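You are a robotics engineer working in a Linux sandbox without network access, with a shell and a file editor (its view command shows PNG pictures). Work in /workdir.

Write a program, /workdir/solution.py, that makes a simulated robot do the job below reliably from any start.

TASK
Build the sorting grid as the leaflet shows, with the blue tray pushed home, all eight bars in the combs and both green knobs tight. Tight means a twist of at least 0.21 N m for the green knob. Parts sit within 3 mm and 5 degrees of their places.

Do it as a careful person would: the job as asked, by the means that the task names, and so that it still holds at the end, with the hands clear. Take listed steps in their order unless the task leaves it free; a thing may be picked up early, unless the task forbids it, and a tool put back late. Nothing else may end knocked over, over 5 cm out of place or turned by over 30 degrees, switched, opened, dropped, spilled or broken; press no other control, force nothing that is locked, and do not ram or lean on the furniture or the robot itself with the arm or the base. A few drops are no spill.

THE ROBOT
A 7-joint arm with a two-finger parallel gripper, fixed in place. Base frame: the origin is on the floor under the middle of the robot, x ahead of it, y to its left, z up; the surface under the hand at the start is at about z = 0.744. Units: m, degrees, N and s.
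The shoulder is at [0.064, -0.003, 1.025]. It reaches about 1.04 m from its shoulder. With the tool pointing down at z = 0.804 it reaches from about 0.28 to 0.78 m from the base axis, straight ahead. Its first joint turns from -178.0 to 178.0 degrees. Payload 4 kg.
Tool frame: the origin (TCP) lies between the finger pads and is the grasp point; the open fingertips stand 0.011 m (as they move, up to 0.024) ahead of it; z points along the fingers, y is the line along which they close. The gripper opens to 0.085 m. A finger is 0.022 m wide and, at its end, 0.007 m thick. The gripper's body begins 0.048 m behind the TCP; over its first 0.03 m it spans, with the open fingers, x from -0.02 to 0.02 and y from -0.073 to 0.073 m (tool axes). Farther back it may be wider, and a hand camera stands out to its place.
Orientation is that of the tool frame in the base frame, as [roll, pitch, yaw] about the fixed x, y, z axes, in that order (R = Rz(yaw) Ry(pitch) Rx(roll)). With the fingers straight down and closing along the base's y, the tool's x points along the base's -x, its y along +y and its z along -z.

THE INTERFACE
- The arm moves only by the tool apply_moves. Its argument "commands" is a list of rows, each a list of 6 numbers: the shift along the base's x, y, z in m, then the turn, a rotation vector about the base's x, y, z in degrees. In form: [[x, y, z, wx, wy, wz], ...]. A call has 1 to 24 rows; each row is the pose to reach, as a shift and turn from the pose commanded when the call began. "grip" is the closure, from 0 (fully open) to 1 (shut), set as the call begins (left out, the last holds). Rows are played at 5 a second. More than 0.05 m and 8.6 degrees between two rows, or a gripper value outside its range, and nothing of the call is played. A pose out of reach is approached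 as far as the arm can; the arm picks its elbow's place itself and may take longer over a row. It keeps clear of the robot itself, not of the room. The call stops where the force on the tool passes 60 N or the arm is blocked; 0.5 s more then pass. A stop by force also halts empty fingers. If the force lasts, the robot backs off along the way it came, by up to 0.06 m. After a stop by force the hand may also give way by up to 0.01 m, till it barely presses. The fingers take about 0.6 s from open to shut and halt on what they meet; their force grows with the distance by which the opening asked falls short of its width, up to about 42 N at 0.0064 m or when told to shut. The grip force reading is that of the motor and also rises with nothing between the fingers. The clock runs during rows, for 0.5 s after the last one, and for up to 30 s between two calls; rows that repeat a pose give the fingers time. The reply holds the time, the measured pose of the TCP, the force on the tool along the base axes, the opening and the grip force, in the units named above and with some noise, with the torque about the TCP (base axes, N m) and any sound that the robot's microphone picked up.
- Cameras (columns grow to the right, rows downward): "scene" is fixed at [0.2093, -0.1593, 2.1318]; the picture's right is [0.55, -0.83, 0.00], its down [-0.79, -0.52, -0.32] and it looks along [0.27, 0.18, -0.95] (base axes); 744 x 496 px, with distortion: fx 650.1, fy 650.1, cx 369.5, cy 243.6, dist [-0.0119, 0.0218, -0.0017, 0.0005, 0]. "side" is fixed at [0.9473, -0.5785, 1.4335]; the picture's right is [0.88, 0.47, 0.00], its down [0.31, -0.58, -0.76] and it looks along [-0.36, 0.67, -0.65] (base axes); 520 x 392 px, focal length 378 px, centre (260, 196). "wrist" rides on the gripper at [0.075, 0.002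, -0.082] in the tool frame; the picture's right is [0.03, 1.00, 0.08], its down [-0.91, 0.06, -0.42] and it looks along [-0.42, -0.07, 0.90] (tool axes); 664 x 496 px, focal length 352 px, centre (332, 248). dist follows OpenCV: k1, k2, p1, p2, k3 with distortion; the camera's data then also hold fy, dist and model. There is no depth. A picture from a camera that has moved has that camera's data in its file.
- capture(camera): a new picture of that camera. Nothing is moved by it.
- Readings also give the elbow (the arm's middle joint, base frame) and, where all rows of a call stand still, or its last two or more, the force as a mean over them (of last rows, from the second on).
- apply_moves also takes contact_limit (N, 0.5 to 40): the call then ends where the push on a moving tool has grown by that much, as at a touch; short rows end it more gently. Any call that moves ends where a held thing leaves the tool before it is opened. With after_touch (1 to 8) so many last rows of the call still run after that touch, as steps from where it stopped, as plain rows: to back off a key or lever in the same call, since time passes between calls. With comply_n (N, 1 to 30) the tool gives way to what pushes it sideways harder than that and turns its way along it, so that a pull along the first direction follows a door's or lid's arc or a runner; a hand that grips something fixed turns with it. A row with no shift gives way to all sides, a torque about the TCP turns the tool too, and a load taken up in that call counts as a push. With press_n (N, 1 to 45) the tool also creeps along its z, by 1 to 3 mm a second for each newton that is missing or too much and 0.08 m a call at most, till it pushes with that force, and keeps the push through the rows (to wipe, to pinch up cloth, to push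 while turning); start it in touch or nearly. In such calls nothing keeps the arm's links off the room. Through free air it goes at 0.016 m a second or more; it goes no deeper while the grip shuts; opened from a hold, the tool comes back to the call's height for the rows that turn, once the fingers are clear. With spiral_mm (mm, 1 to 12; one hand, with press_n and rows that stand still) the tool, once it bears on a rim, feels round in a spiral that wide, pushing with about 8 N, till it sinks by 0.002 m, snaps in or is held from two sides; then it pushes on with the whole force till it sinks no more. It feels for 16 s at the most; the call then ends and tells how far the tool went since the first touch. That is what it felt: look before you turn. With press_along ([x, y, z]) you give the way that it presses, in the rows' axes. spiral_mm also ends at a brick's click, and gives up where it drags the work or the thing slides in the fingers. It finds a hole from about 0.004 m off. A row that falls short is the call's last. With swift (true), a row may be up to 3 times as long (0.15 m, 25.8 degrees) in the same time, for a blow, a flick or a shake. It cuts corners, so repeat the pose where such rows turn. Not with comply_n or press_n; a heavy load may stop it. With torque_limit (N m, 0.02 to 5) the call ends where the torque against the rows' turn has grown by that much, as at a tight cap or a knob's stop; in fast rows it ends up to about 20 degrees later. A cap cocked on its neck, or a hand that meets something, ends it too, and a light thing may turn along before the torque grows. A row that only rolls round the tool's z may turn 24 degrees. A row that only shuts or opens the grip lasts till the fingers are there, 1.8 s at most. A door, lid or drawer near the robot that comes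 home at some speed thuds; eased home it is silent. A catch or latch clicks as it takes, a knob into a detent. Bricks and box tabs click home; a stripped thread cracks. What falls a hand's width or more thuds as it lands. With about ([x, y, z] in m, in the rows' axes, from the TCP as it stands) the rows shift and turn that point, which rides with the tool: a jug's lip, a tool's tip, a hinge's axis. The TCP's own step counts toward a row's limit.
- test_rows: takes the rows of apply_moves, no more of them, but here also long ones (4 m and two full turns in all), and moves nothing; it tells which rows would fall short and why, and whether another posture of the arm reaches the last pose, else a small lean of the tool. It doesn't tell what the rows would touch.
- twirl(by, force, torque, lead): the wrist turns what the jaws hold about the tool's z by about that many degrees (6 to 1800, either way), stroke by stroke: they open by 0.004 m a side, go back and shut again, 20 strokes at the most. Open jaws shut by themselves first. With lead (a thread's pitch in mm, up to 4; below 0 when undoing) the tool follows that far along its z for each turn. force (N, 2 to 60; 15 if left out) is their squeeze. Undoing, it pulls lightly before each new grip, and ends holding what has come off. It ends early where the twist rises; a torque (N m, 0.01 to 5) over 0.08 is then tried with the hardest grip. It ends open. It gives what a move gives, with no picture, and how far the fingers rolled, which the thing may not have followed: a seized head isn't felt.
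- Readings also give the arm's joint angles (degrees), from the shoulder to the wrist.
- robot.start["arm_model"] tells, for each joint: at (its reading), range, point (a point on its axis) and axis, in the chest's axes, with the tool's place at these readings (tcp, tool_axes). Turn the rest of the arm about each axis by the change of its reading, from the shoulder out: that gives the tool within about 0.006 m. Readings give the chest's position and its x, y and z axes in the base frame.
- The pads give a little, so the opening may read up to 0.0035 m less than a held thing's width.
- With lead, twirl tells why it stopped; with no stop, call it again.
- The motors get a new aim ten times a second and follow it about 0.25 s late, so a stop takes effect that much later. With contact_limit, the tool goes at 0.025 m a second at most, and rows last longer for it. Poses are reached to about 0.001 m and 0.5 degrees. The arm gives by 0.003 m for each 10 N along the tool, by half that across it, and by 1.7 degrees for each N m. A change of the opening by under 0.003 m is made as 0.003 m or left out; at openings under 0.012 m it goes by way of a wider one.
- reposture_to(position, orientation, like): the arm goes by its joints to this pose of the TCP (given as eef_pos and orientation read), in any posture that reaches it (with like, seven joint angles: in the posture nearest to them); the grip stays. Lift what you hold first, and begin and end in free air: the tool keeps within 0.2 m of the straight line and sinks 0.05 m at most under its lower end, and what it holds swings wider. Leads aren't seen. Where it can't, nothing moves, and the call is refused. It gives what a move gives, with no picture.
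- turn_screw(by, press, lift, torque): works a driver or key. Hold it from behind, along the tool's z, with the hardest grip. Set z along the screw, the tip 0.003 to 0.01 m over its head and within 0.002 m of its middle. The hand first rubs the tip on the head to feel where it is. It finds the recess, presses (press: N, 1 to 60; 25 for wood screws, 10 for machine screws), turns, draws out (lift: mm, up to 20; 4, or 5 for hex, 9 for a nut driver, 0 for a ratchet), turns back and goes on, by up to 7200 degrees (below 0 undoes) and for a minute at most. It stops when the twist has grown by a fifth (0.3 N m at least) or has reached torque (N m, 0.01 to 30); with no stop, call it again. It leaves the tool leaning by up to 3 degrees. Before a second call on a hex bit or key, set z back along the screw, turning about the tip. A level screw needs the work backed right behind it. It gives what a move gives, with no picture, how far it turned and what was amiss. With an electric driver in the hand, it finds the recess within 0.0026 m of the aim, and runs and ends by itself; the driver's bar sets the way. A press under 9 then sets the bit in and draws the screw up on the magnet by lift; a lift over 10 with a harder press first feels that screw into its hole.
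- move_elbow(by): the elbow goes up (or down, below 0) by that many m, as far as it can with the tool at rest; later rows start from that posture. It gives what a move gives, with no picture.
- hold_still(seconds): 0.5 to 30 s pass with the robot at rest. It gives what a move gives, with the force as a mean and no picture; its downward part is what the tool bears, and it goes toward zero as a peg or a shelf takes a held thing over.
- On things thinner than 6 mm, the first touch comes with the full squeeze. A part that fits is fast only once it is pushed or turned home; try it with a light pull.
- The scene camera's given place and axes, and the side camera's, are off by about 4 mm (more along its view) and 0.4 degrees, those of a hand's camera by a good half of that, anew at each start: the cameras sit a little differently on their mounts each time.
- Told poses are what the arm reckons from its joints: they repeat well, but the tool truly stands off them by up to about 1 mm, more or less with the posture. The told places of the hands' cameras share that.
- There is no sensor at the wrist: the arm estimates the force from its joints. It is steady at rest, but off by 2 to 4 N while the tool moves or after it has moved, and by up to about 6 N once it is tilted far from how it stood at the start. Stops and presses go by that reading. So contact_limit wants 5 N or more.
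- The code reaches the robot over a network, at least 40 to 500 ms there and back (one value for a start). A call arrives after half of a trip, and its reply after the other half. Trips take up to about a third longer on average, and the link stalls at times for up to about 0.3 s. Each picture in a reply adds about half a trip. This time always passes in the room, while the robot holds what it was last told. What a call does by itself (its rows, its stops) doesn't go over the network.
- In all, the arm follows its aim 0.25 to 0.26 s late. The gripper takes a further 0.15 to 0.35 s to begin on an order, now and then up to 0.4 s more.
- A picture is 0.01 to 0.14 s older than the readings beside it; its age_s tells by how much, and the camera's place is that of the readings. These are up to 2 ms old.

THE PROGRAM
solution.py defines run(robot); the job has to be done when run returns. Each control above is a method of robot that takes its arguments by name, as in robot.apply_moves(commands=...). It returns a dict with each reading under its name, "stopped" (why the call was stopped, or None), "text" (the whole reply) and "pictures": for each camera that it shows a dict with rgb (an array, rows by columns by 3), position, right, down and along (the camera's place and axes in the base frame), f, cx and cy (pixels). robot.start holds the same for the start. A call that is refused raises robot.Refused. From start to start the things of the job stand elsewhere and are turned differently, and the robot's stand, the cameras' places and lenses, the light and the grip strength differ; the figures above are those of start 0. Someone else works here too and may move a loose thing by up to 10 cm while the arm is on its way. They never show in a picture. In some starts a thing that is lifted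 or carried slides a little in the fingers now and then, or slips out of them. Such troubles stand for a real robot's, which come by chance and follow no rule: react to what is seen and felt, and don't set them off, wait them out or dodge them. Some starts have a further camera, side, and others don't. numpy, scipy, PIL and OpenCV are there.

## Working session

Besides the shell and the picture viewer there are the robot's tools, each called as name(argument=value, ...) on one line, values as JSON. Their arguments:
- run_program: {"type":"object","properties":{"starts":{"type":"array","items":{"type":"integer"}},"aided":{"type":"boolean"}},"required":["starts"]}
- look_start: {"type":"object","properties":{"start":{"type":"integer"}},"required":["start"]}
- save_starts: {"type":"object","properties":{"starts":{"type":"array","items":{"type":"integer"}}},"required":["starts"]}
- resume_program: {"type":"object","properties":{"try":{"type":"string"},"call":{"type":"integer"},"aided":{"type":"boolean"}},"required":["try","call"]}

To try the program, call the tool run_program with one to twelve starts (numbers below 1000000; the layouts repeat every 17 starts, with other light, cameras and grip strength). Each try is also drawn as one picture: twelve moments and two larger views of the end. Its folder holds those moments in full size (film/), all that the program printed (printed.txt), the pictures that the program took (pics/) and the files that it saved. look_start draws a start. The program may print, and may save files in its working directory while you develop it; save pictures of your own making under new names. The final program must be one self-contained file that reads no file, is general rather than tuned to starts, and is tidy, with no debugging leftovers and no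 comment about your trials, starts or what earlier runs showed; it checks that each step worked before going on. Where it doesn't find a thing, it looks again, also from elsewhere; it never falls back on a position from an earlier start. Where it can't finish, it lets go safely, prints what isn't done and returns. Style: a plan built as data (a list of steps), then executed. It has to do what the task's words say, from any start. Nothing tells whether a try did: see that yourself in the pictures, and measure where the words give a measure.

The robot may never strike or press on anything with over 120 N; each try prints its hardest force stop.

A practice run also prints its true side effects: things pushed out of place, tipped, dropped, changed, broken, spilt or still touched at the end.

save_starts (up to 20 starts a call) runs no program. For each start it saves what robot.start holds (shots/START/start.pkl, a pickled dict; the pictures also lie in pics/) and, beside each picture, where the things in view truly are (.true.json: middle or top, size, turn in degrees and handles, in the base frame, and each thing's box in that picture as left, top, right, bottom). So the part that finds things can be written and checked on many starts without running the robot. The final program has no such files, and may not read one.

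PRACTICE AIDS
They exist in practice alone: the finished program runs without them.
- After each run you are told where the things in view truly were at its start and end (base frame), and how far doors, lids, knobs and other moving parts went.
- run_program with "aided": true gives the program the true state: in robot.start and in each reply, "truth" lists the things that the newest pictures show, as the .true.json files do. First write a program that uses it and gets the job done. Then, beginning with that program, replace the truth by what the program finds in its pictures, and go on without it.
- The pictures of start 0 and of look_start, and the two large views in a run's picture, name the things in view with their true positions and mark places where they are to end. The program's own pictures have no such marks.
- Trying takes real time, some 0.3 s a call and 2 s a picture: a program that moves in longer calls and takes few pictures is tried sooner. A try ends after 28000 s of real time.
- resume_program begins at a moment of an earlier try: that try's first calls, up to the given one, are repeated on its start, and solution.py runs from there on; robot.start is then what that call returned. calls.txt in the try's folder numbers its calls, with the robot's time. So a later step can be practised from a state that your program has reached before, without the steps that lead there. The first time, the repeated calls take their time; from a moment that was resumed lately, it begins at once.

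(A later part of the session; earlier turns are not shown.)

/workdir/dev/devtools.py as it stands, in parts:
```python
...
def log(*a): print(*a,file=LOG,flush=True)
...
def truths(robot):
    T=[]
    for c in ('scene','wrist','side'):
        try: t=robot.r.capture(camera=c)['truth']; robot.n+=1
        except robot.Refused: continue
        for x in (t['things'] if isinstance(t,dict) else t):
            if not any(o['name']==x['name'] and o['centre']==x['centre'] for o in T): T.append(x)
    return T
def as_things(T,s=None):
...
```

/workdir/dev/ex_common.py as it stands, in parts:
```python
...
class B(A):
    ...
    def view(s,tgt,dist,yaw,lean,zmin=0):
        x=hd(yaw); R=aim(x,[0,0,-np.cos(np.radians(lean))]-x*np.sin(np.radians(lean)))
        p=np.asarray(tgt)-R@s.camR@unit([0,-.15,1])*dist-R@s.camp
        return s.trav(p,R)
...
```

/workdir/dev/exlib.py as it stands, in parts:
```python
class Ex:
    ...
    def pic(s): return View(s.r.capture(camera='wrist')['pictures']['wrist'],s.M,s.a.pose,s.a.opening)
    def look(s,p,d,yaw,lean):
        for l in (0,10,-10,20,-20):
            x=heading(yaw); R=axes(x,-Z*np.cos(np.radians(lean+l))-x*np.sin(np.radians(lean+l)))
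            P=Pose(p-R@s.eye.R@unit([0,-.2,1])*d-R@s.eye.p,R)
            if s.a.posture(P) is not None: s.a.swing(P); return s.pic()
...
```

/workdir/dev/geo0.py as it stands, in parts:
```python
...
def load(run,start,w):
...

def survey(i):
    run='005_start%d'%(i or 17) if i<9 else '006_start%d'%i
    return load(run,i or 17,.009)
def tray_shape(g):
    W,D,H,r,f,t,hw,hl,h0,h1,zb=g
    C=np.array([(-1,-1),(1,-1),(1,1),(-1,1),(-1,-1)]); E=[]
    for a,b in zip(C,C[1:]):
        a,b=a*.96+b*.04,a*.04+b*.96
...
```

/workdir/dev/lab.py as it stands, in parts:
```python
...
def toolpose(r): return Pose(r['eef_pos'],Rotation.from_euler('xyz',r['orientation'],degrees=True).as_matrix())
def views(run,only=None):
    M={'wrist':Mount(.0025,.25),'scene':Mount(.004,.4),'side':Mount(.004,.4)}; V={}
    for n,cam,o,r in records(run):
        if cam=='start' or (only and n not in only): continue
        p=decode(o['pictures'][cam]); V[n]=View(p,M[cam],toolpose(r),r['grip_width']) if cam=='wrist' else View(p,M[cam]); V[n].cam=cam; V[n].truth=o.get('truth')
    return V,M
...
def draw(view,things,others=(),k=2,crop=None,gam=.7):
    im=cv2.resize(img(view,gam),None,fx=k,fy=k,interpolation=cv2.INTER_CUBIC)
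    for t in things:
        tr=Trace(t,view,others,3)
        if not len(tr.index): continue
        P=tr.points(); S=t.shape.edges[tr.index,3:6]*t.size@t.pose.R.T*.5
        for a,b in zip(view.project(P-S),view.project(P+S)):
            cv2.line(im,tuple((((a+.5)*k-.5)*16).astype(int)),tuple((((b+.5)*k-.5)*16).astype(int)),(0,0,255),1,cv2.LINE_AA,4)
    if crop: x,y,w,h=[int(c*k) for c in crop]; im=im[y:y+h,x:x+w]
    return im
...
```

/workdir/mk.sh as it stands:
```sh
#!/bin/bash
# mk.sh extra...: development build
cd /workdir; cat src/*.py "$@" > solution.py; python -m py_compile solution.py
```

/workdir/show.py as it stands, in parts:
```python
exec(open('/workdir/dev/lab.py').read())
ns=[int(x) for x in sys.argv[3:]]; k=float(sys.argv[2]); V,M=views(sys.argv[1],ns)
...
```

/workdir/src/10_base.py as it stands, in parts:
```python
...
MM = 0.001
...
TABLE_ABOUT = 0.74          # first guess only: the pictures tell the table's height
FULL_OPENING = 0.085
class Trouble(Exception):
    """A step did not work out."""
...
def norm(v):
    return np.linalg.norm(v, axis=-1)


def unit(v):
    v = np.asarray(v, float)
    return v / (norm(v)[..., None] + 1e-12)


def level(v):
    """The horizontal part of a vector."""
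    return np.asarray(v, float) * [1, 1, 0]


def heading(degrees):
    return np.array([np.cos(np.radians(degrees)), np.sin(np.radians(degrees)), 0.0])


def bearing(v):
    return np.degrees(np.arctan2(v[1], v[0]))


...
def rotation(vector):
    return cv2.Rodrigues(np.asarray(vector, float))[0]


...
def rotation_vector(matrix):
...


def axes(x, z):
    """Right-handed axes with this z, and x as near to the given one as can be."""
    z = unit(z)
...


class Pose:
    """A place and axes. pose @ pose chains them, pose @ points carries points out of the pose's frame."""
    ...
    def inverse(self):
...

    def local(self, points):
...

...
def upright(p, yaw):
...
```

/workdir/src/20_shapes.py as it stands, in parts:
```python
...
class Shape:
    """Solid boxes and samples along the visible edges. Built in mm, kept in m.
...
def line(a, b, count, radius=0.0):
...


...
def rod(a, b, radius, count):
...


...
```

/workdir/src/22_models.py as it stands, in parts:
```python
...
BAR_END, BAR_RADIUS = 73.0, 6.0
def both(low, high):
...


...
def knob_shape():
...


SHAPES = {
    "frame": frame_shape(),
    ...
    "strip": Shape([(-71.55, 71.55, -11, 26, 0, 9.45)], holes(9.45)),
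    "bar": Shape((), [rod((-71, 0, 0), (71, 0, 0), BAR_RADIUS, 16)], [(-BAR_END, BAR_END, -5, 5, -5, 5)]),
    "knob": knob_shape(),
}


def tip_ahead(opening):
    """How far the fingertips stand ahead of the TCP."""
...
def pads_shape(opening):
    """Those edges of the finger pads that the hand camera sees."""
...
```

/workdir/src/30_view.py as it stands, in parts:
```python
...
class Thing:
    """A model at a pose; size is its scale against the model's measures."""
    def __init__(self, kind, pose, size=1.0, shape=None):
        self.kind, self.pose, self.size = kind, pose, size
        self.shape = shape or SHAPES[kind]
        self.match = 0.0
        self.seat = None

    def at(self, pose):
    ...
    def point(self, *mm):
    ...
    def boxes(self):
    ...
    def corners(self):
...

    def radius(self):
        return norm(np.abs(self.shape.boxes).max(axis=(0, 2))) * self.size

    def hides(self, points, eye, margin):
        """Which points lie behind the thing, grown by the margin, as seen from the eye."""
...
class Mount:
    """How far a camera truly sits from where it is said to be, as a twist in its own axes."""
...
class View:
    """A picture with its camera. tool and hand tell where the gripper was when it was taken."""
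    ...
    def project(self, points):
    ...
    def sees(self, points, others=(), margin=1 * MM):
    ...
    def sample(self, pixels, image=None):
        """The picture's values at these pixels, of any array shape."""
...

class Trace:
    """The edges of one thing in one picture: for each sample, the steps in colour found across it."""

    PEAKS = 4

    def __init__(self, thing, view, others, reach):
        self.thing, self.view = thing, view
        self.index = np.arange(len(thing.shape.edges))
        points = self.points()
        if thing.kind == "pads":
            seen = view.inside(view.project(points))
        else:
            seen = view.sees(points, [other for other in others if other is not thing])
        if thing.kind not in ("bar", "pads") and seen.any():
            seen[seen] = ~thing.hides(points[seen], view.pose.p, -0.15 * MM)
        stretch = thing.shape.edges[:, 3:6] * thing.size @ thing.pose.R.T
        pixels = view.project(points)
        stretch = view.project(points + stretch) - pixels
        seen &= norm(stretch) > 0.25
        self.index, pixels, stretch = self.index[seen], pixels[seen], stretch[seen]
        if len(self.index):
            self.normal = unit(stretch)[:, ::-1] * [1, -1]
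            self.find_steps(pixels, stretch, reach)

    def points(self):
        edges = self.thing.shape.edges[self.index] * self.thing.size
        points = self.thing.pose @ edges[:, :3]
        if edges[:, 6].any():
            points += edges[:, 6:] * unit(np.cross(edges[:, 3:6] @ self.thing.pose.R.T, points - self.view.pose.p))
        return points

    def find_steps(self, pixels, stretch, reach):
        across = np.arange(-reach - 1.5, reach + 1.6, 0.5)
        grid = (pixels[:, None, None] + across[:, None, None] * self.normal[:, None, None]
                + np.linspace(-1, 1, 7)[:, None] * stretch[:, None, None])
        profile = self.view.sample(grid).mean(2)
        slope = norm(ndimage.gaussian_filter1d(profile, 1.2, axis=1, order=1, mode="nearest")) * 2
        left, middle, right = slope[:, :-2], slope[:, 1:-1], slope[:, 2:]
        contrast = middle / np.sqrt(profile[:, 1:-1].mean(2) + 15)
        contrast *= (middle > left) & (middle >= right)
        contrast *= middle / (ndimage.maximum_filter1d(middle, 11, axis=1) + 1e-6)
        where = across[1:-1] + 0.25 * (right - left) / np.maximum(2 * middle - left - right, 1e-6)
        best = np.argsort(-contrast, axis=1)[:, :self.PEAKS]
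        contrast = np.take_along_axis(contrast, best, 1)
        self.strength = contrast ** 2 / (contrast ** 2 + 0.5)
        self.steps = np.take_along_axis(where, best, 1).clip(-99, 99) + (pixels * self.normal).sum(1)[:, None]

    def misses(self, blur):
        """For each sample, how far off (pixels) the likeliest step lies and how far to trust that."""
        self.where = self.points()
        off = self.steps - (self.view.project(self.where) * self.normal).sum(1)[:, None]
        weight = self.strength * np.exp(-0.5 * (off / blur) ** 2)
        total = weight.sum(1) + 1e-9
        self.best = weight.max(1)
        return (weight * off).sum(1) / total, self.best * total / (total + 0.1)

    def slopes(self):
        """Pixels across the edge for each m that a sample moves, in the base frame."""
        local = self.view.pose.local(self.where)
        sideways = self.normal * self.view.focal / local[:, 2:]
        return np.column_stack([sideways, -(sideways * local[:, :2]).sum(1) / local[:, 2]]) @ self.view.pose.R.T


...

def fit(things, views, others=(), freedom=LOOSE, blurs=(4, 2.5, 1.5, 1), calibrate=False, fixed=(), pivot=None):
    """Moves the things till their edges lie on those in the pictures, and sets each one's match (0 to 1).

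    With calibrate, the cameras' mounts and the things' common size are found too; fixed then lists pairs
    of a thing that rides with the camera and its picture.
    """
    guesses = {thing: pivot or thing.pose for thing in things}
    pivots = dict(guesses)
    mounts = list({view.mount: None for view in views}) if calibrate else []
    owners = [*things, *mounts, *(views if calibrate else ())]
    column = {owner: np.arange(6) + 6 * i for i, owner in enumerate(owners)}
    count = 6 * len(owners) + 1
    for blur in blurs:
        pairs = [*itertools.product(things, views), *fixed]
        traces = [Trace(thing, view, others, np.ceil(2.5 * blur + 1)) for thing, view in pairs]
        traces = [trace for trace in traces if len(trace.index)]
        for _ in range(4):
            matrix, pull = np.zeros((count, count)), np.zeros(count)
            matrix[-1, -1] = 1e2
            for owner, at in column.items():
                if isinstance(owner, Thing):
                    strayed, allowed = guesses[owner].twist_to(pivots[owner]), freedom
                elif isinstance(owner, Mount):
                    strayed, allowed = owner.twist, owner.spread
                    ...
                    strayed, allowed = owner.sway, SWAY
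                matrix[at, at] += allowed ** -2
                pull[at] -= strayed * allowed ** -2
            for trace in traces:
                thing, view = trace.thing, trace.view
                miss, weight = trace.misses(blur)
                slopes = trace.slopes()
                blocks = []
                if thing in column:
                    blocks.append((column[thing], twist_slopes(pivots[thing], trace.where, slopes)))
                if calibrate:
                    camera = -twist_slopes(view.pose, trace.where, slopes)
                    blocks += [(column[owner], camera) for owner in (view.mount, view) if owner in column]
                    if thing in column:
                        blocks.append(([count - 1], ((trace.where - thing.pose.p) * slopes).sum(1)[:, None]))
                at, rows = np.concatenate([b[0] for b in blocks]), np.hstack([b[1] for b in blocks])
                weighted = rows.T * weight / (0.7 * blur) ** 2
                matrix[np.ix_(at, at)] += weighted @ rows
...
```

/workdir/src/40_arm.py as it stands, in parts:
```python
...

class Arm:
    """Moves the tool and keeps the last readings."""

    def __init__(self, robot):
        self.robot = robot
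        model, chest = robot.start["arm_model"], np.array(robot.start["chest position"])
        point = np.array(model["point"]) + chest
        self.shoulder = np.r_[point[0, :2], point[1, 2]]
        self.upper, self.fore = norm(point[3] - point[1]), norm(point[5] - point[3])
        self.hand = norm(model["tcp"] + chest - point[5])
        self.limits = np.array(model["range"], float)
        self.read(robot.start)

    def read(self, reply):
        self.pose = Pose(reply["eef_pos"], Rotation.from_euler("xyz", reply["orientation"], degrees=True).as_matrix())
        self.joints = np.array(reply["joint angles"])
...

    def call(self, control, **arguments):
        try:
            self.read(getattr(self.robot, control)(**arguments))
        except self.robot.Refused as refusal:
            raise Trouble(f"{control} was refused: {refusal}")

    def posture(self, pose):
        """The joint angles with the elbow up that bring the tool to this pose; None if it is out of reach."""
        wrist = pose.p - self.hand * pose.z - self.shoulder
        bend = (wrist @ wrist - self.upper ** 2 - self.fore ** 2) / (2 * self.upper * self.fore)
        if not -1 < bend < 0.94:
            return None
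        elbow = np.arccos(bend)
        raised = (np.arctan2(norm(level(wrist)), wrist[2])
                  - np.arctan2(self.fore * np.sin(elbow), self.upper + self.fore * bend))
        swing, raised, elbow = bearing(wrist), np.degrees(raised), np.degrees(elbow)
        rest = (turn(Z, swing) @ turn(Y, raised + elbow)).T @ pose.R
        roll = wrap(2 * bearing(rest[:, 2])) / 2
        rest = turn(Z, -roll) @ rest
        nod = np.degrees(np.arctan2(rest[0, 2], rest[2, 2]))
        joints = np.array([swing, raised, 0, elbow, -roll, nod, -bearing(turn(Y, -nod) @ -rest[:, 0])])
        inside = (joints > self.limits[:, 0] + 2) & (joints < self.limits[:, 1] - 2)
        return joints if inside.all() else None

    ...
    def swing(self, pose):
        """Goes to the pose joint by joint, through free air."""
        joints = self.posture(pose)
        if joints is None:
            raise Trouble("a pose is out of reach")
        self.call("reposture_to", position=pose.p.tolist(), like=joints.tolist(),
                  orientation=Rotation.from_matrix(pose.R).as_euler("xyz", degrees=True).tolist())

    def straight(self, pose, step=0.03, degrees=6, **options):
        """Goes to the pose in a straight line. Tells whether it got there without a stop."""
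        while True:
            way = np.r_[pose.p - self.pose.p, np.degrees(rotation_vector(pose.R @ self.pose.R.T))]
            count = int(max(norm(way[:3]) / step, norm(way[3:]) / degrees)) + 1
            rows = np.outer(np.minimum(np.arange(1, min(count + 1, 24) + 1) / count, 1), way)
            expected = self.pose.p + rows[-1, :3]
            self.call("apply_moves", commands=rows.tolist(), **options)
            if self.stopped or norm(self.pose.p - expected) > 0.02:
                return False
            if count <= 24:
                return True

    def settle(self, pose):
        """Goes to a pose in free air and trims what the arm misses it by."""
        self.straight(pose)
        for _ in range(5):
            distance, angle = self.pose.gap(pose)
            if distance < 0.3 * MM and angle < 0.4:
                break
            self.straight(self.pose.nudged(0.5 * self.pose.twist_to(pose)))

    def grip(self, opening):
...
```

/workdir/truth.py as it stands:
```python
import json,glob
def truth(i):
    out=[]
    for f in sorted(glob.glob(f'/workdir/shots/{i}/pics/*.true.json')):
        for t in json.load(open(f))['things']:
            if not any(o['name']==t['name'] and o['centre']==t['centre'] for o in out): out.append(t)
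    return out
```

View /workdir/v/a.png

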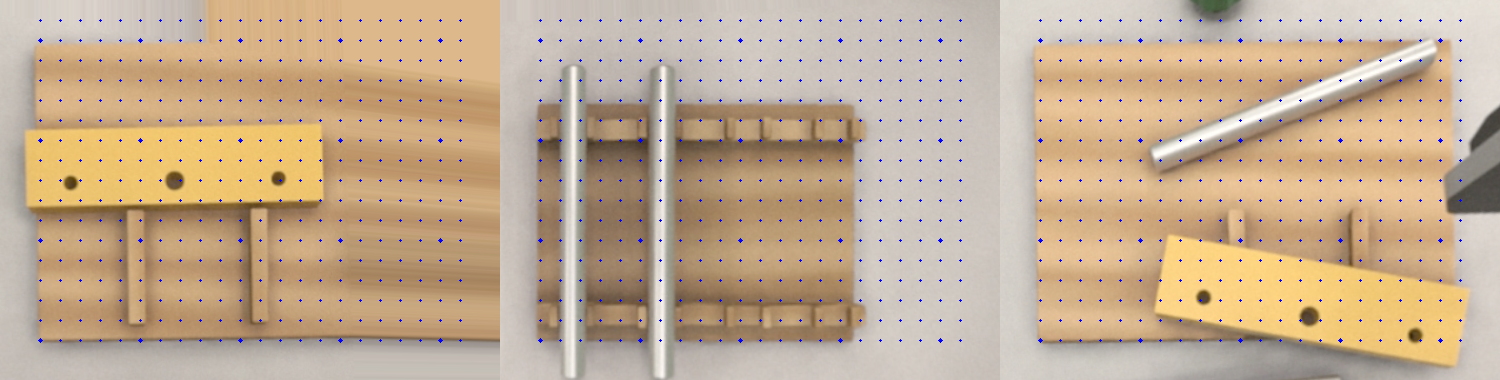

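```bash
cd /workdir && python - <<'EOF'
s=open('/workdir/src/22_models.py').read()
s=s.replace('''SHAPES = {''','''def bar_shape():
    """The bar lies along x. Its edges are given for a camera that looks from +z."""
    edges = [line((-70, 0, 0), (70, 0, 0), 14, BAR_RADIUS)]
    for x, angle in itertools.product((-BAR_END, BAR_END), (50, 77, 103, 130, -65, -90, -115)):
        y, z, _ = heading(angle) * (BAR_RADIUS - 0.3)
        edges.append(line((x, y + z / 6, z - y / 6), (x, y - z / 6, z + y / 6), 1))
    return Shape((), edges, [(-BAR_END, BAR_END, -y, y, -z, z) for y, z in ((5.7, 2), (4.3, 4.3), (2, 5.4))])


def board_shape(side):
    return Shape([(-104, 104, -74, 74, 0, 7.8)] + [(side * x - 4, side * x + 4, -65, -10, 7.8, 15.7) for x in (-5, 55)])


def rack_shape():
    rails = both(41, 51)
    return Shape([(-78.5, 78.5, -59, 59, 0, 6)], [line((-78, y, 6), (78, y, 6), 9) for y in np.ravel(rails)],
                 [(-78.5, 78.5, *y, 6, 16) for y in rails]
                 + [(x + d - 1.5, x + d + 1.5, *y, 16, 24) for y in rails for x in (-63, -21, 21, 63) for d in (-9, 9)])


SHAPES = {''')
s=s.replace('''Shape((), [rod((-71, 0, 0), (71, 0, 0), BAR_RADIUS, 16)], [(-BAR_END, BAR_END, -5, 5, -5, 5)]),''','bar_shape(),')
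s=s.replace('''    "knob": knob_shape(),
}''','''    "knob": knob_shape(),
    "rack": rack_shape(),
    "board": board_shape(1),
}
MIRRORED_BOARD = board_shape(-1)''')
open('/workdir/src/22_models.py','w').write(s)

s=open('/workdir/src/30_view.py').read()
a=s.index("class Trace:"); b=s.index("    def misses(")
s=s[:a]+'''class Trace:
    """The edges of one thing in one picture: for each sample, the steps in colour found across it."""

    PEAKS = 4

    def __init__(self, thing, view, others, reach):
        self.thing, self.view, self.edges = thing, view, thing.shape.edges
        body = thing
        if thing.kind == "bar":
            facing = axes(X, thing.pose.local(view.pose.p) * [0, 1, 1])
            body = thing.at(thing.pose @ Pose(R=facing))
            self.edges = np.hstack([self.edges[:, :3] @ facing.T, self.edges[:, 3:6] @ facing.T, self.edges[:, 6:]])
        points = self.points()
        if thing.kind == "pads":
            seen = view.inside(view.project(points))
        else:
            seen = view.sees(points, [other for other in others if other is not thing], 0.0)
            outside = seen & ((self.edges[:, 6] == 0) | (thing.kind != "bar"))
            if outside.any():
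                seen[outside] = ~body.hides(points[outside], view.pose.p, -0.15 * MM)
        pixels = view.project(points)
        stretch = view.project(points + self.edges[:, 3:6] * thing.size @ thing.pose.R.T) - pixels
        seen &= norm(stretch) > 0.25
        self.edges, points, pixels, stretch = self.edges[seen], points[seen], pixels[seen], stretch[seen]
        if len(self.edges):
            self.normal = unit(stretch)[:, ::-1] * [1, -1]
            self.where = points
            self.flank = norm(self.slopes()) * self.edges[:, 6] * thing.size * (thing.kind == "bar")
            self.find_steps(pixels, stretch, reach)

    def points(self):
        edges = self.edges * self.thing.size
        points = self.thing.pose @ edges[:, :3]
        if edges[:, 6].any() and self.thing.kind != "bar":
            points += edges[:, 6:] * unit(np.cross(edges[:, 3:6] @ self.thing.pose.R.T, points - self.view.pose.p))
        return points

    def find_steps(self, pixels, stretch, reach):
        """A bar's middle line counts as an edge where there is a step on each flank."""
        across = np.arange(-reach - 1.5, reach + 1.6, 0.5)

        def steepness(side):
            grid = (pixels[:, None, None] + np.linspace(-1, 1, 7)[:, None] * stretch[:, None, None]
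                    + (across + side * self.flank[:, None])[..., None, None] * self.normal[:, None, None])
            profile = self.view.sample(grid).mean(2)
            slope = norm(ndimage.gaussian_filter1d(profile, 1.2, axis=1, order=1, mode="nearest")) * 2
            return np.array([slope, slope / np.sqrt(profile.mean(2) + 15)])

        slope, contrast = np.sqrt(steepness(1) * steepness(-1)) if self.flank.any() else steepness(0)
        left, middle, right = slope[:, :-2], slope[:, 1:-1], slope[:, 2:]
        contrast = contrast[:, 1:-1] * (middle > left) * (middle >= right)
        contrast *= middle / (ndimage.maximum_filter1d(middle, 11, axis=1) + 1e-6)
        where = across[1:-1] + 0.25 * (right - left) / np.maximum(2 * middle - left - right, 1e-6)
        best = np.argsort(-contrast, axis=1)[:, :self.PEAKS]
        contrast = np.take_along_axis(contrast, best, 1)
        self.strength = contrast ** 2 / (contrast ** 2 + 0.5)
        self.steps = np.take_along_axis(where, best, 1).clip(-99, 99) + (pixels * self.normal).sum(1)[:, None]

'''+s[b:]
s=s.replace("if len(trace.index)]","if len(trace.edges)]")
s=s.replace("calibrate=False, fixed=(), pivot=None):","resize=False, calibrate=False,\n        fixed=(), pivot=None):")
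s=s.replace("""                    if thing in column:
                        blocks.append(([count - 1], ((trace.where - thing.pose.p) * slopes).sum(1)[:, None]))""","""                if resize and thing in column:
                    blocks.append(([count - 1], ((trace.where - thing.pose.p) * slopes).sum(1)[:, None]))""")
open('/workdir/src/30_view.py','w').write(s)
s=open('/workdir/dev/lab.py').read()
s=s.replace("tr.index): continue","tr.edges): continue").replace("t.shape.edges[tr.index,3:6]","tr.edges[:,3:6]")
s+='''
def survey(i):
    run='005_start%d'%(i or 17) if i<9 else '006_start%d'%i
    S=pickle.load(open(f'/workdir/runs/{run}/shots.pkl','rb')); s0=pickle.load(open(f'/workdir/shots/{i or 17}/start.pkl','rb')); M=Mount(.0025,.25)
    v0=View(s0['pictures']['wrist'],M,toolpose(s0),s0['grip_width']); ct=v0.told.inverse()@v0.tool
    return [View(o['pictures'][c],M,View(o['pictures'][c],M).told@ct,.009) for n,c,o in S if c=='wrist'],v0
'''
open('/workdir/dev/lab.py','w').write(s)
EOF
cat > src/34_find.py <<'EOF'


# ---------------------------------------------------------------------------- finding things

CELL = 2 * MM


def ramp(value, low, high):
    return np.clip((value - low) / (high - low), 0, 1)


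def table_white(views):
    pixels = np.concatenate([view.rgb[::8, ::8].reshape(-1, 3) for view in views])
    return np.median(pixels[pixels.min(1) >= np.median(pixels.min(1))], axis=0)


def likeness(kind, rgb, white):
    """How much a colour is that of this kind of thing."""
    logs = np.log((rgb + 4) / (white + 4))
    light = logs[..., 1]
    red, blue = logs[..., 0] - light, logs[..., 2] - light
    if kind == "frame":
        return ramp(light, -0.15, -0.5) * ramp(red, -0.25, -0.1)
    if kind == "tray":
        return ramp(blue - red, 0.25, 0.55) * ramp(blue, 0.05, 0.2)
    if kind == "comb":
        return ramp(light, -0.35, -0.7) * ramp(abs(red - blue), 0.4, 0.2)
    if kind == "strip":
        return ramp(0.5 * light - blue - red, 0.15, 0.5) * ramp(red, -0.25, -0.1) * ramp(blue, -0.15, -0.4)
    if kind == "knob":
        return ramp(-red, 0.12, 0.35) * ramp(-blue, 0.05, 0.22)
    if kind == "bar":
        return logs.min(-1)
    return ramp(red - blue, 0.1, 0.3)


class TopView:
    """A square of the table as seen from straight above, put together from pictures."""

    def __init__(self, centre, half, cell=CELL):
        self.centre, self.cell, self.count = level(centre), cell, 8 * int(half / cell / 4)
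        coarse = np.arange(1.5, self.count, 4)
        self.grid = self.place(np.stack(np.meshgrid(coarse, coarse), -1))

    def place(self, cells):
        flat = (np.asarray(cells) - (self.count - 1) / 2) * self.cell
        return self.centre + np.concatenate([flat, 0 * flat[..., :1]], -1)

    def layer(self, view, z, image=None):
        """One picture on the level z: the window it covers, its values, and how steeply it looks down on them."""
        points = self.grid + z * Z
        pixels = view.project(points)
        steep = view.sees(points.reshape(-1, 3), margin=2 * MM).reshape(points.shape[:2]) * unit(view.pose.p - points)[..., 2]
        rows, columns = np.nonzero(steep > 0.55)
        if len(rows) < 9:
            return None
        coarse = np.s_[rows.min():rows.max() + 1, columns.min():columns.max() + 1]
        steep = ndimage.minimum_filter(steep, 3)
        pixels, steep = (cv2.resize(a[coarse].astype(np.float32), None, fx=4, fy=4) for a in (pixels, steep))
        return tuple(slice(4 * s.start, 4 * s.stop) for s in coarse), view.sample(pixels, image), steep

    def colours(self, views, z, white):
        weight = np.full((self.count, self.count, 1), 1e-6, np.float32)
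        total = weight * white
        for window, rgb, steep in filter(None, (self.layer(view, z) for view in views)):
            share = steep[..., None] ** 14
            total[window] += rgb * share
            weight[window] += share
        return total / weight

    def peaks(self, image, response, yaws, count, least):
        """The best places and yaws for a pattern. response scores the image turned so that the yaw runs along rows."""
        found, side = [], int(1.3 * self.count)
        for yaw in yaws:
            matrix = cv2.getRotationMatrix2D((self.count / 2, self.count / 2), float(yaw), 1)
            matrix[:, 2] += (side - self.count) / 2
            score = response(cv2.warpAffine(image.astype(np.float32), matrix, (side, side)))
            rows, columns = np.nonzero((score > least) & (score >= cv2.dilate(score, np.ones((7, 21), np.uint8))))
            for i in np.argsort(-score[rows, columns])[:count]:
                cell = cv2.invertAffineTransform(matrix) @ (columns[i], rows[i], 1)
                found.append((score[rows[i], columns[i]], upright(self.place(cell), yaw)))
        return found


def mean_over(image, length, width):
    """Mean over a rectangle (m) about each cell."""
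    return cv2.blur(image, (int(length / CELL) | 1, int(width / CELL) | 1))


def patch_response(length, width, rim):
    def response(image):
        inner, outer = length * width, (length + 2 * rim) * (width + 2 * rim)
        inside = mean_over(image, length, width)
        around = (mean_over(image, length + 2 * rim, width + 2 * rim) * outer - inside * inner) / (outer - inner)
        return inside - around
    return response


def tube_response(length):
    """A bright streak with a darker line on each side, all along the length."""
    def response(image):
        smooth = mean_over(image, 0.016, 0.006)
        flanks = np.minimum(mean_over(image, 0.016, CELL), smooth)
        streak = np.minimum(smooth - np.roll(flanks, 3, 0), smooth - np.roll(flanks, -3, 0))
        streak = streak / (np.abs(streak) + 0.08)
        return mean_over(streak, length, CELL) * 1.6 - 0.8 * mean_over(np.maximum(streak, 0), 1.35 * length, CELL)
    return response


# kind: height of the face that shows (mm), its length and width, and the yaw step of the search
PATCHES = {"frame": (48, 194, 162, 7.5), "tray": (22, 117, 151, 7.5), "comb": (20, 143, 35, 6), "strip": (22, 143, 37, 6),
           "knob": (24, 25, 25, 180), "board": (8, 208, 148, 6), "rack": (10, 157, 118, 6)}


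def same_place(a, b):
    if a.kind == "bar":
        off = a.pose.local(b.pose.p)
        return abs(off[0]) < 0.1 and norm(level(np.cross(a.pose.x, np.cross(a.pose.x, b.pose.p - a.pose.p)))) < 0.008 \
            and abs(a.pose.x @ b.pose.x) > 0.97
    return norm(level(a.middle() - b.middle())) < 0.6 * min(PATCHES[a.kind][1:3]) * MM


def distinct(things):
    kept = []
    for thing in things:
        if not any(same_place(thing, other) for other in kept):
            kept.append(thing)
    return kept


def sightings(kind, views, area, table, size, white, count):
    """Rough poses of the things in the area that look most like this kind."""
    found = []
    if kind == "bar":
        for height in (6 * MM, 14 * MM, 22 * MM):
            image = likeness(kind, area.colours(views, table + height, white), white)
            peaks = area.peaks(image, tube_response(2 * BAR_END * MM * size), np.arange(0, 180, 3), count, 0.12)
            found += [(score, pose + (table + height) * Z) for score, pose in peaks]
    else:
        height, length, width, step = PATCHES[kind]
        image = likeness(kind, area.colours(views, table + height * MM, white), white)
        response = patch_response(length * MM * size, width * MM * size, 0.016)
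        middle = level(Thing(kind, Pose(), size).middle()) * (kind in ("comb", "strip"))
        found = [(score, pose @ Pose(table * Z - middle)) for score, pose in area.peaks(image, response, np.arange(0, 180, step), count, 0.15)]
    things = []
    for score, pose in sorted(found, key=lambda pair: -pair[0]):
        things.append(Thing(kind, pose, size))
        things[-1].likely = score
    return distinct(things[:40 * count])[:count]


def best_views(thing, views, count):
    """The pictures that show the thing nearest and least hidden."""
    points = thing.corners()[::3]
    worth = [view.sees(points).mean() ** 2 / norm(view.pose.p - thing.pose.p) for view in views]
    return [views[i] for i in np.argsort(worth)[::-1][:count] if worth[i] > 0]
EOF
cat > dev/t_det.py <<'EOF'
exec(open('/workdir/dev/lab.py').read())
for i in map(int,sys.argv[1:]):
    V,v0=survey(i); T=as_things(truth(i or 17)); s=T[0].size; zt=T[0].pose.p[2]; U=as_things(truth(i or 17))
    big=[t for t in U if t.kind in('frame','tray','comb','strip')]
    fit(big,V,big,calibrate=True,resize=True,fixed=[(Thing('pads',v0.tool,shape=pads_shape(v0.opening)),v0)],blurs=(8,5,3,2,1))
    w=table_white(V); area=TopView(T[0].pose.p-.06*unit(level(T[0].pose.p)),.6); out=[]; t0=time.time()
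    for kind in ('frame','tray','comb','strip','knob','bar','rack','board'):
        S=sightings(kind,V,area,zt,s,w,24 if kind=='bar' else 6); tt=[t for t in T if t.kind==kind]
        def near(c,t): return norm(level(c.middle()-t.middle()))<.02 and (kind!='bar' or abs(c.pose.x@t.pose.x)>.98)
        if kind in('rack','board'): out.append('%s %s'%(kind[:2],' '.join('%.2f'%c.likely for c in S[:4]))); continue
        good=[max([c.likely for c in S if near(c,t)],default=0) for t in tt]; bad=[c.likely for c in S if not any(near(c,t) for t in tt)]
        out.append('%s %.2f/%.2f'%(kind[:2],min(good),max(bad,default=0))+(' e%.0f'%(1e3*max(min(norm(level(c.middle()-t.middle())) for c in S) for t in tt))))
    print(i,' | '.join(out),'%.0fs'%(time.time()-t0),flush=True)
EOF
python - <<'EOF'
s=open('/workdir/src/30_view.py').read()
s=s.replace('''    def radius(self):''','''    def middle(self):
        return self.pose @ ((self.boxes()[..., 0].min(0) + self.boxes()[..., 1].max(0)) / 2)

    def radius(self):''')
s=s.replace("        self.match = 0.0\n","        self.match = self.likely = 0.0\n")
open('/workdir/src/30_view.py','w').write(s)
EOF
export OMP_NUM_THREADS=1 OPENBLAS_NUM_THREADS=1; (python dev/t_det.py 0 1 2 3 4 5 6 7 8 > /tmp/o1 2>&1 & python dev/t_det.py 9 10 11 12 13 14 15 16 >/tmp/o2 2>&1; wait); cat /tmp/o1 /tmp/o2
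```

```text
0 fr 0.00/0.61 e30 | tr 0.85/0.32 e2 | co 0.00/0.49 e273 | st 0.93/0.42 e1 | kn 0.87/0.55 e4 | ba 0.75/0.71 e7 | ra 0.93 0.88 0.70 0.62 | bo 0.70 0.64 0.63 0.60 5s
1 fr 0.63/0.31 e5 | tr 0.74/0.33 e5 | co 0.00/0.53 e249 | st 0.89/0.39 e1 | kn 0.87/0.00 e2 | ba 0.79/0.70 e5 | ra 0.78 0.74 0.67 0.64 | bo 0.75 0.69 0.56 0.56 5s
2 fr 0.63/0.42 e5 | tr 0.65/0.32 e5 | co 0.00/0.60 e204 | st 0.89/0.29 e1 | kn 0.89/0.42 e4 | ba 0.00/0.68 e206 | ra 0.77 0.71 0.64 0.63 | bo 0.75 0.62 0.58 0.55 5s
3 fr 0.68/0.49 e2 | tr 0.00/0.81 e28 | co 0.00/0.54 e326 | st 0.59/0.35 e1 | kn 0.85/0.15 e5 | ba 0.79/0.77 e4 | ra 0.79 0.70 0.66 0.65 | bo 0.85 0.80 0.54 0.53 5s
4 fr 0.62/0.48 e3 | tr 0.78/0.40 e1 | co 0.77/0.55 e2 | st 0.86/0.37 e2 | kn 0.91/0.71 e1 | ba 0.76/0.68 e5 | ra 0.83 0.75 0.63 0.60 | bo 0.69 0.62 0.60 0.56 5s
5 fr 0.60/0.45 e7 | tr 0.71/0.39 e5 | co 0.00/0.62 e275 | st 0.00/0.60 e31 | kn 0.88/0.19 e4 | ba 0.75/0.68 e8 | ra 0.82 0.76 0.65 0.65 | bo 0.81 0.71 0.58 0.56 5s
6 fr 0.77/0.37 e2 | tr 0.83/0.28 e3 | co 0.00/0.53 e78 | st 0.84/0.38 e3 | kn 0.82/0.00 e3 | ba 0.62/0.77 e15 | ra 0.85 0.76 0.71 0.61 | bo 0.74 0.67 0.58 0.54 6s
7 fr 0.00/0.54 e22 | tr 0.61/0.34 e4 | co 0.87/0.55 e4 | st 0.89/0.36 e2 | kn 0.92/0.35 e8 | ba 0.52/0.70 e8 | ra 0.79 0.70 0.67 0.66 | bo 0.77 0.61 0.59 0.59 5s
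8 fr 0.63/0.39 e1 | tr 0.82/0.28 e1 | co 0.00/0.52 e53 | st 0.78/0.43 e0 | kn 0.93/0.16 e1 | ba 0.76/0.76 e4 | ra 0.91 0.73 0.69 0.66 | bo 0.70 0.63 0.63 0.57 5s
9 fr 0.70/0.47 e2 | tr 0.00/0.80 e32 | co 0.83/0.60 e4 | st 0.92/0.40 e2 | kn 0.86/0.00 e1 | ba 0.71/0.67 e5 | ra 0.86 0.85 0.65 0.62 | bo 0.75 0.60 0.59 0.58 6s
10 fr 0.00/0.61 e26 | tr 0.00/0.84 e31 | co 0.00/0.53 e262 | st 0.87/0.29 e2 | kn 0.90/0.29 e3 | ba 0.76/0.66 e3 | ra 0.73 0.69 0.63 0.63 | bo 0.76 0.75 0.60 0.53 5s
11 fr 0.00/0.56 e24 | tr 0.73/0.16 e3 | co 0.83/0.64 e3 | st 0.90/0.31 e1 | kn 0.85/0.00 e5 | ba 0.79/0.78 e4 | ra 0.85 0.77 0.76 0.64 | bo 0.73 0.72 0.61 0.58 5s
12 fr 0.67/0.47 e20 | tr 0.73/0.38 e6 | co 0.57/0.55 e7 | st 0.64/0.34 e1 | kn 0.81/0.16 e4 | ba 0.67/0.74 e5 | ra 0.91 0.76 0.62 0.62 | bo 0.79 0.66 0.64 0.63 5s
13 fr 0.53/0.41 e11 | tr 0.63/0.40 e3 | co 0.00/0.55 e318 | st 0.90/0.34 e2 | kn 0.90/0.00 e3 | ba 0.78/0.72 e6 | ra 0.85 0.77 0.71 0.66 | bo 0.72 0.63 0.61 0.60 5s
14 fr 0.00/0.64 e25 | tr 0.67/0.33 e5 | co 0.00/0.53 e275 | st 0.93/0.29 e1 | kn 0.91/0.00 e1 | ba 0.67/0.65 e4 | ra 0.86 0.78 0.68 0.60 | bo 0.88 0.69 0.67 0.65 5s
15 fr 0.00/0.57 e27 | tr 0.66/0.31 e2 | co 0.71/0.57 e3 | st 0.91/0.37 e2 | kn 0.85/0.00 e4 | ba 0.80/0.78 e7 | ra 0.76 0.68 0.57 0.55 | bo 0.61 0.60 0.55 0.54 5s
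16 fr 0.71/0.45 e4 | tr 0.81/0.33 e3 | co 0.00/0.56 e283 | st 0.84/0.34 e2 | kn 0.84/0.63 e4 | ba 0.75/0.75 e5 | ra 0.78 0.76 0.67 0.62 | bo 0.72 0.60 0.59 0.54 5s
```

```bash
cd /workdir && python - <<'EOF'
s=open('/workdir/src/40_arm.py').read()
s=s.replace('''        self.read(robot.start)

''','''        self.read(robot.start)
        self.aim = self.pose

''')
a=s.index("    def call("); b=s.index("    def posture(")
s=s[:a]+'''    def call(self, control, aim=None, **arguments):
        """Rows count from the pose last commanded, which the arm meets to the nearest mm: self.aim keeps track of it."""
        try:
            self.read(getattr(self.robot, control)(**arguments))
        except self.robot.Refused as refusal:
            raise Trouble(f"{control} was refused: {refusal}")
        aim = self.pose if aim is None or self.stopped else aim
        lean = rotation_vector(aim.R @ self.pose.R.T)
        lean *= min(1, np.radians(0.45) / (norm(lean) + 1e-9))
        self.aim = Pose(self.pose.p + np.clip(aim.p - self.pose.p, -0.55 * MM, 0.55 * MM), rotation(lean) @ self.pose.R)

'''+s[b:]
s=s.replace('''self.call("reposture_to", position''','''self.call("reposture_to", pose, position''')
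a=s.index("    def straight(")
s=s[:a]+'''    def straight(self, pose, step=0.03, degrees=6, **options):
        """Goes to the pose in a straight line. Tells whether it got there without a stop."""
        while True:
            way = np.r_[pose.p - self.aim.p, np.degrees(rotation_vector(pose.R @ self.aim.R.T))]
            count = int(max(norm(way[:3]) / step, norm(way[3:]) / degrees)) + 1
            rows = np.outer(np.arange(1, min(count, 24) + 1) / count, way)
            aim = Pose(self.aim.p + rows[-1, :3], rotation(np.radians(rows[-1, 3:])) @ self.aim.R)
            self.call("apply_moves", aim, commands=rows.tolist(), **options)
            if self.stopped or norm(self.pose.p - aim.p) > 0.015:
                return False
            if count <= 24:
                return True

    def settle(self, pose):
        """Goes to a pose in free air and trims what the arm misses it by."""
        for _ in range(3):
            if not self.straight(pose) or np.abs(pose.p - self.pose.p).max() < 0.65 * MM:
                break

    def grip(self, opening):
        self.call("apply_moves", self.aim, commands=[[0.0] * 6] * 3, grip=closure(opening))
'''
s=s.replace('''class Arm:''','''def closure(opening):
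    return float(np.clip(1 - opening / FULL_OPENING, 0, 1))


class Arm:''')
open('/workdir/src/40_arm.py','w').write(s)
EOF
cat > dev/ex3.py <<'EOF'
def run(robot):
    e=Ex(robot); a=e.a; sc=View(robot.start['pictures']['scene'],e.M).told
    def post(az,r,h,lean):
        x=heading(az); R=axes(x,-Z+x*np.tan(np.radians(lean))); return Pose(level(a.shoulder)+x*r+(TABLE_ABOUT+h)*Z-R@e.eye.p,R)
    aim=sc.p+sc.z*(TABLE_ABOUT-sc.p[2])/sc.z[2]; az0=bearing(aim-a.shoulder)
    a.straight(Pose([*a.pose.p[:2],1.1],a.pose.R)); a.swing(post(az0,.56,.52,22)); e.pic()
    f=[t for t in as_things(truths(e.r)) if t.kind=='frame'][0]; az=bearing(f.pose.p-a.shoulder); log('aim',az0,az)
    for r,lean,offs in ((.7,30,(0,18,36,54)),(.52,20,(45,15)),(.33,10,(60,30,0,-30,-60)),(.52,20,(-15,-45)),(.7,30,(-54,-36,-18))):
        for o in offs: a.swing(post(az+o,r,.46,lean)); e.pic()
    for y in (-135,-45,45,135): e.look(f.point(0,0,40),.27,az+y,-5)
EOF
./mk.sh dev/devtools.py dev/exlib.py dev/ex3.py
```

```text
(no output)
```

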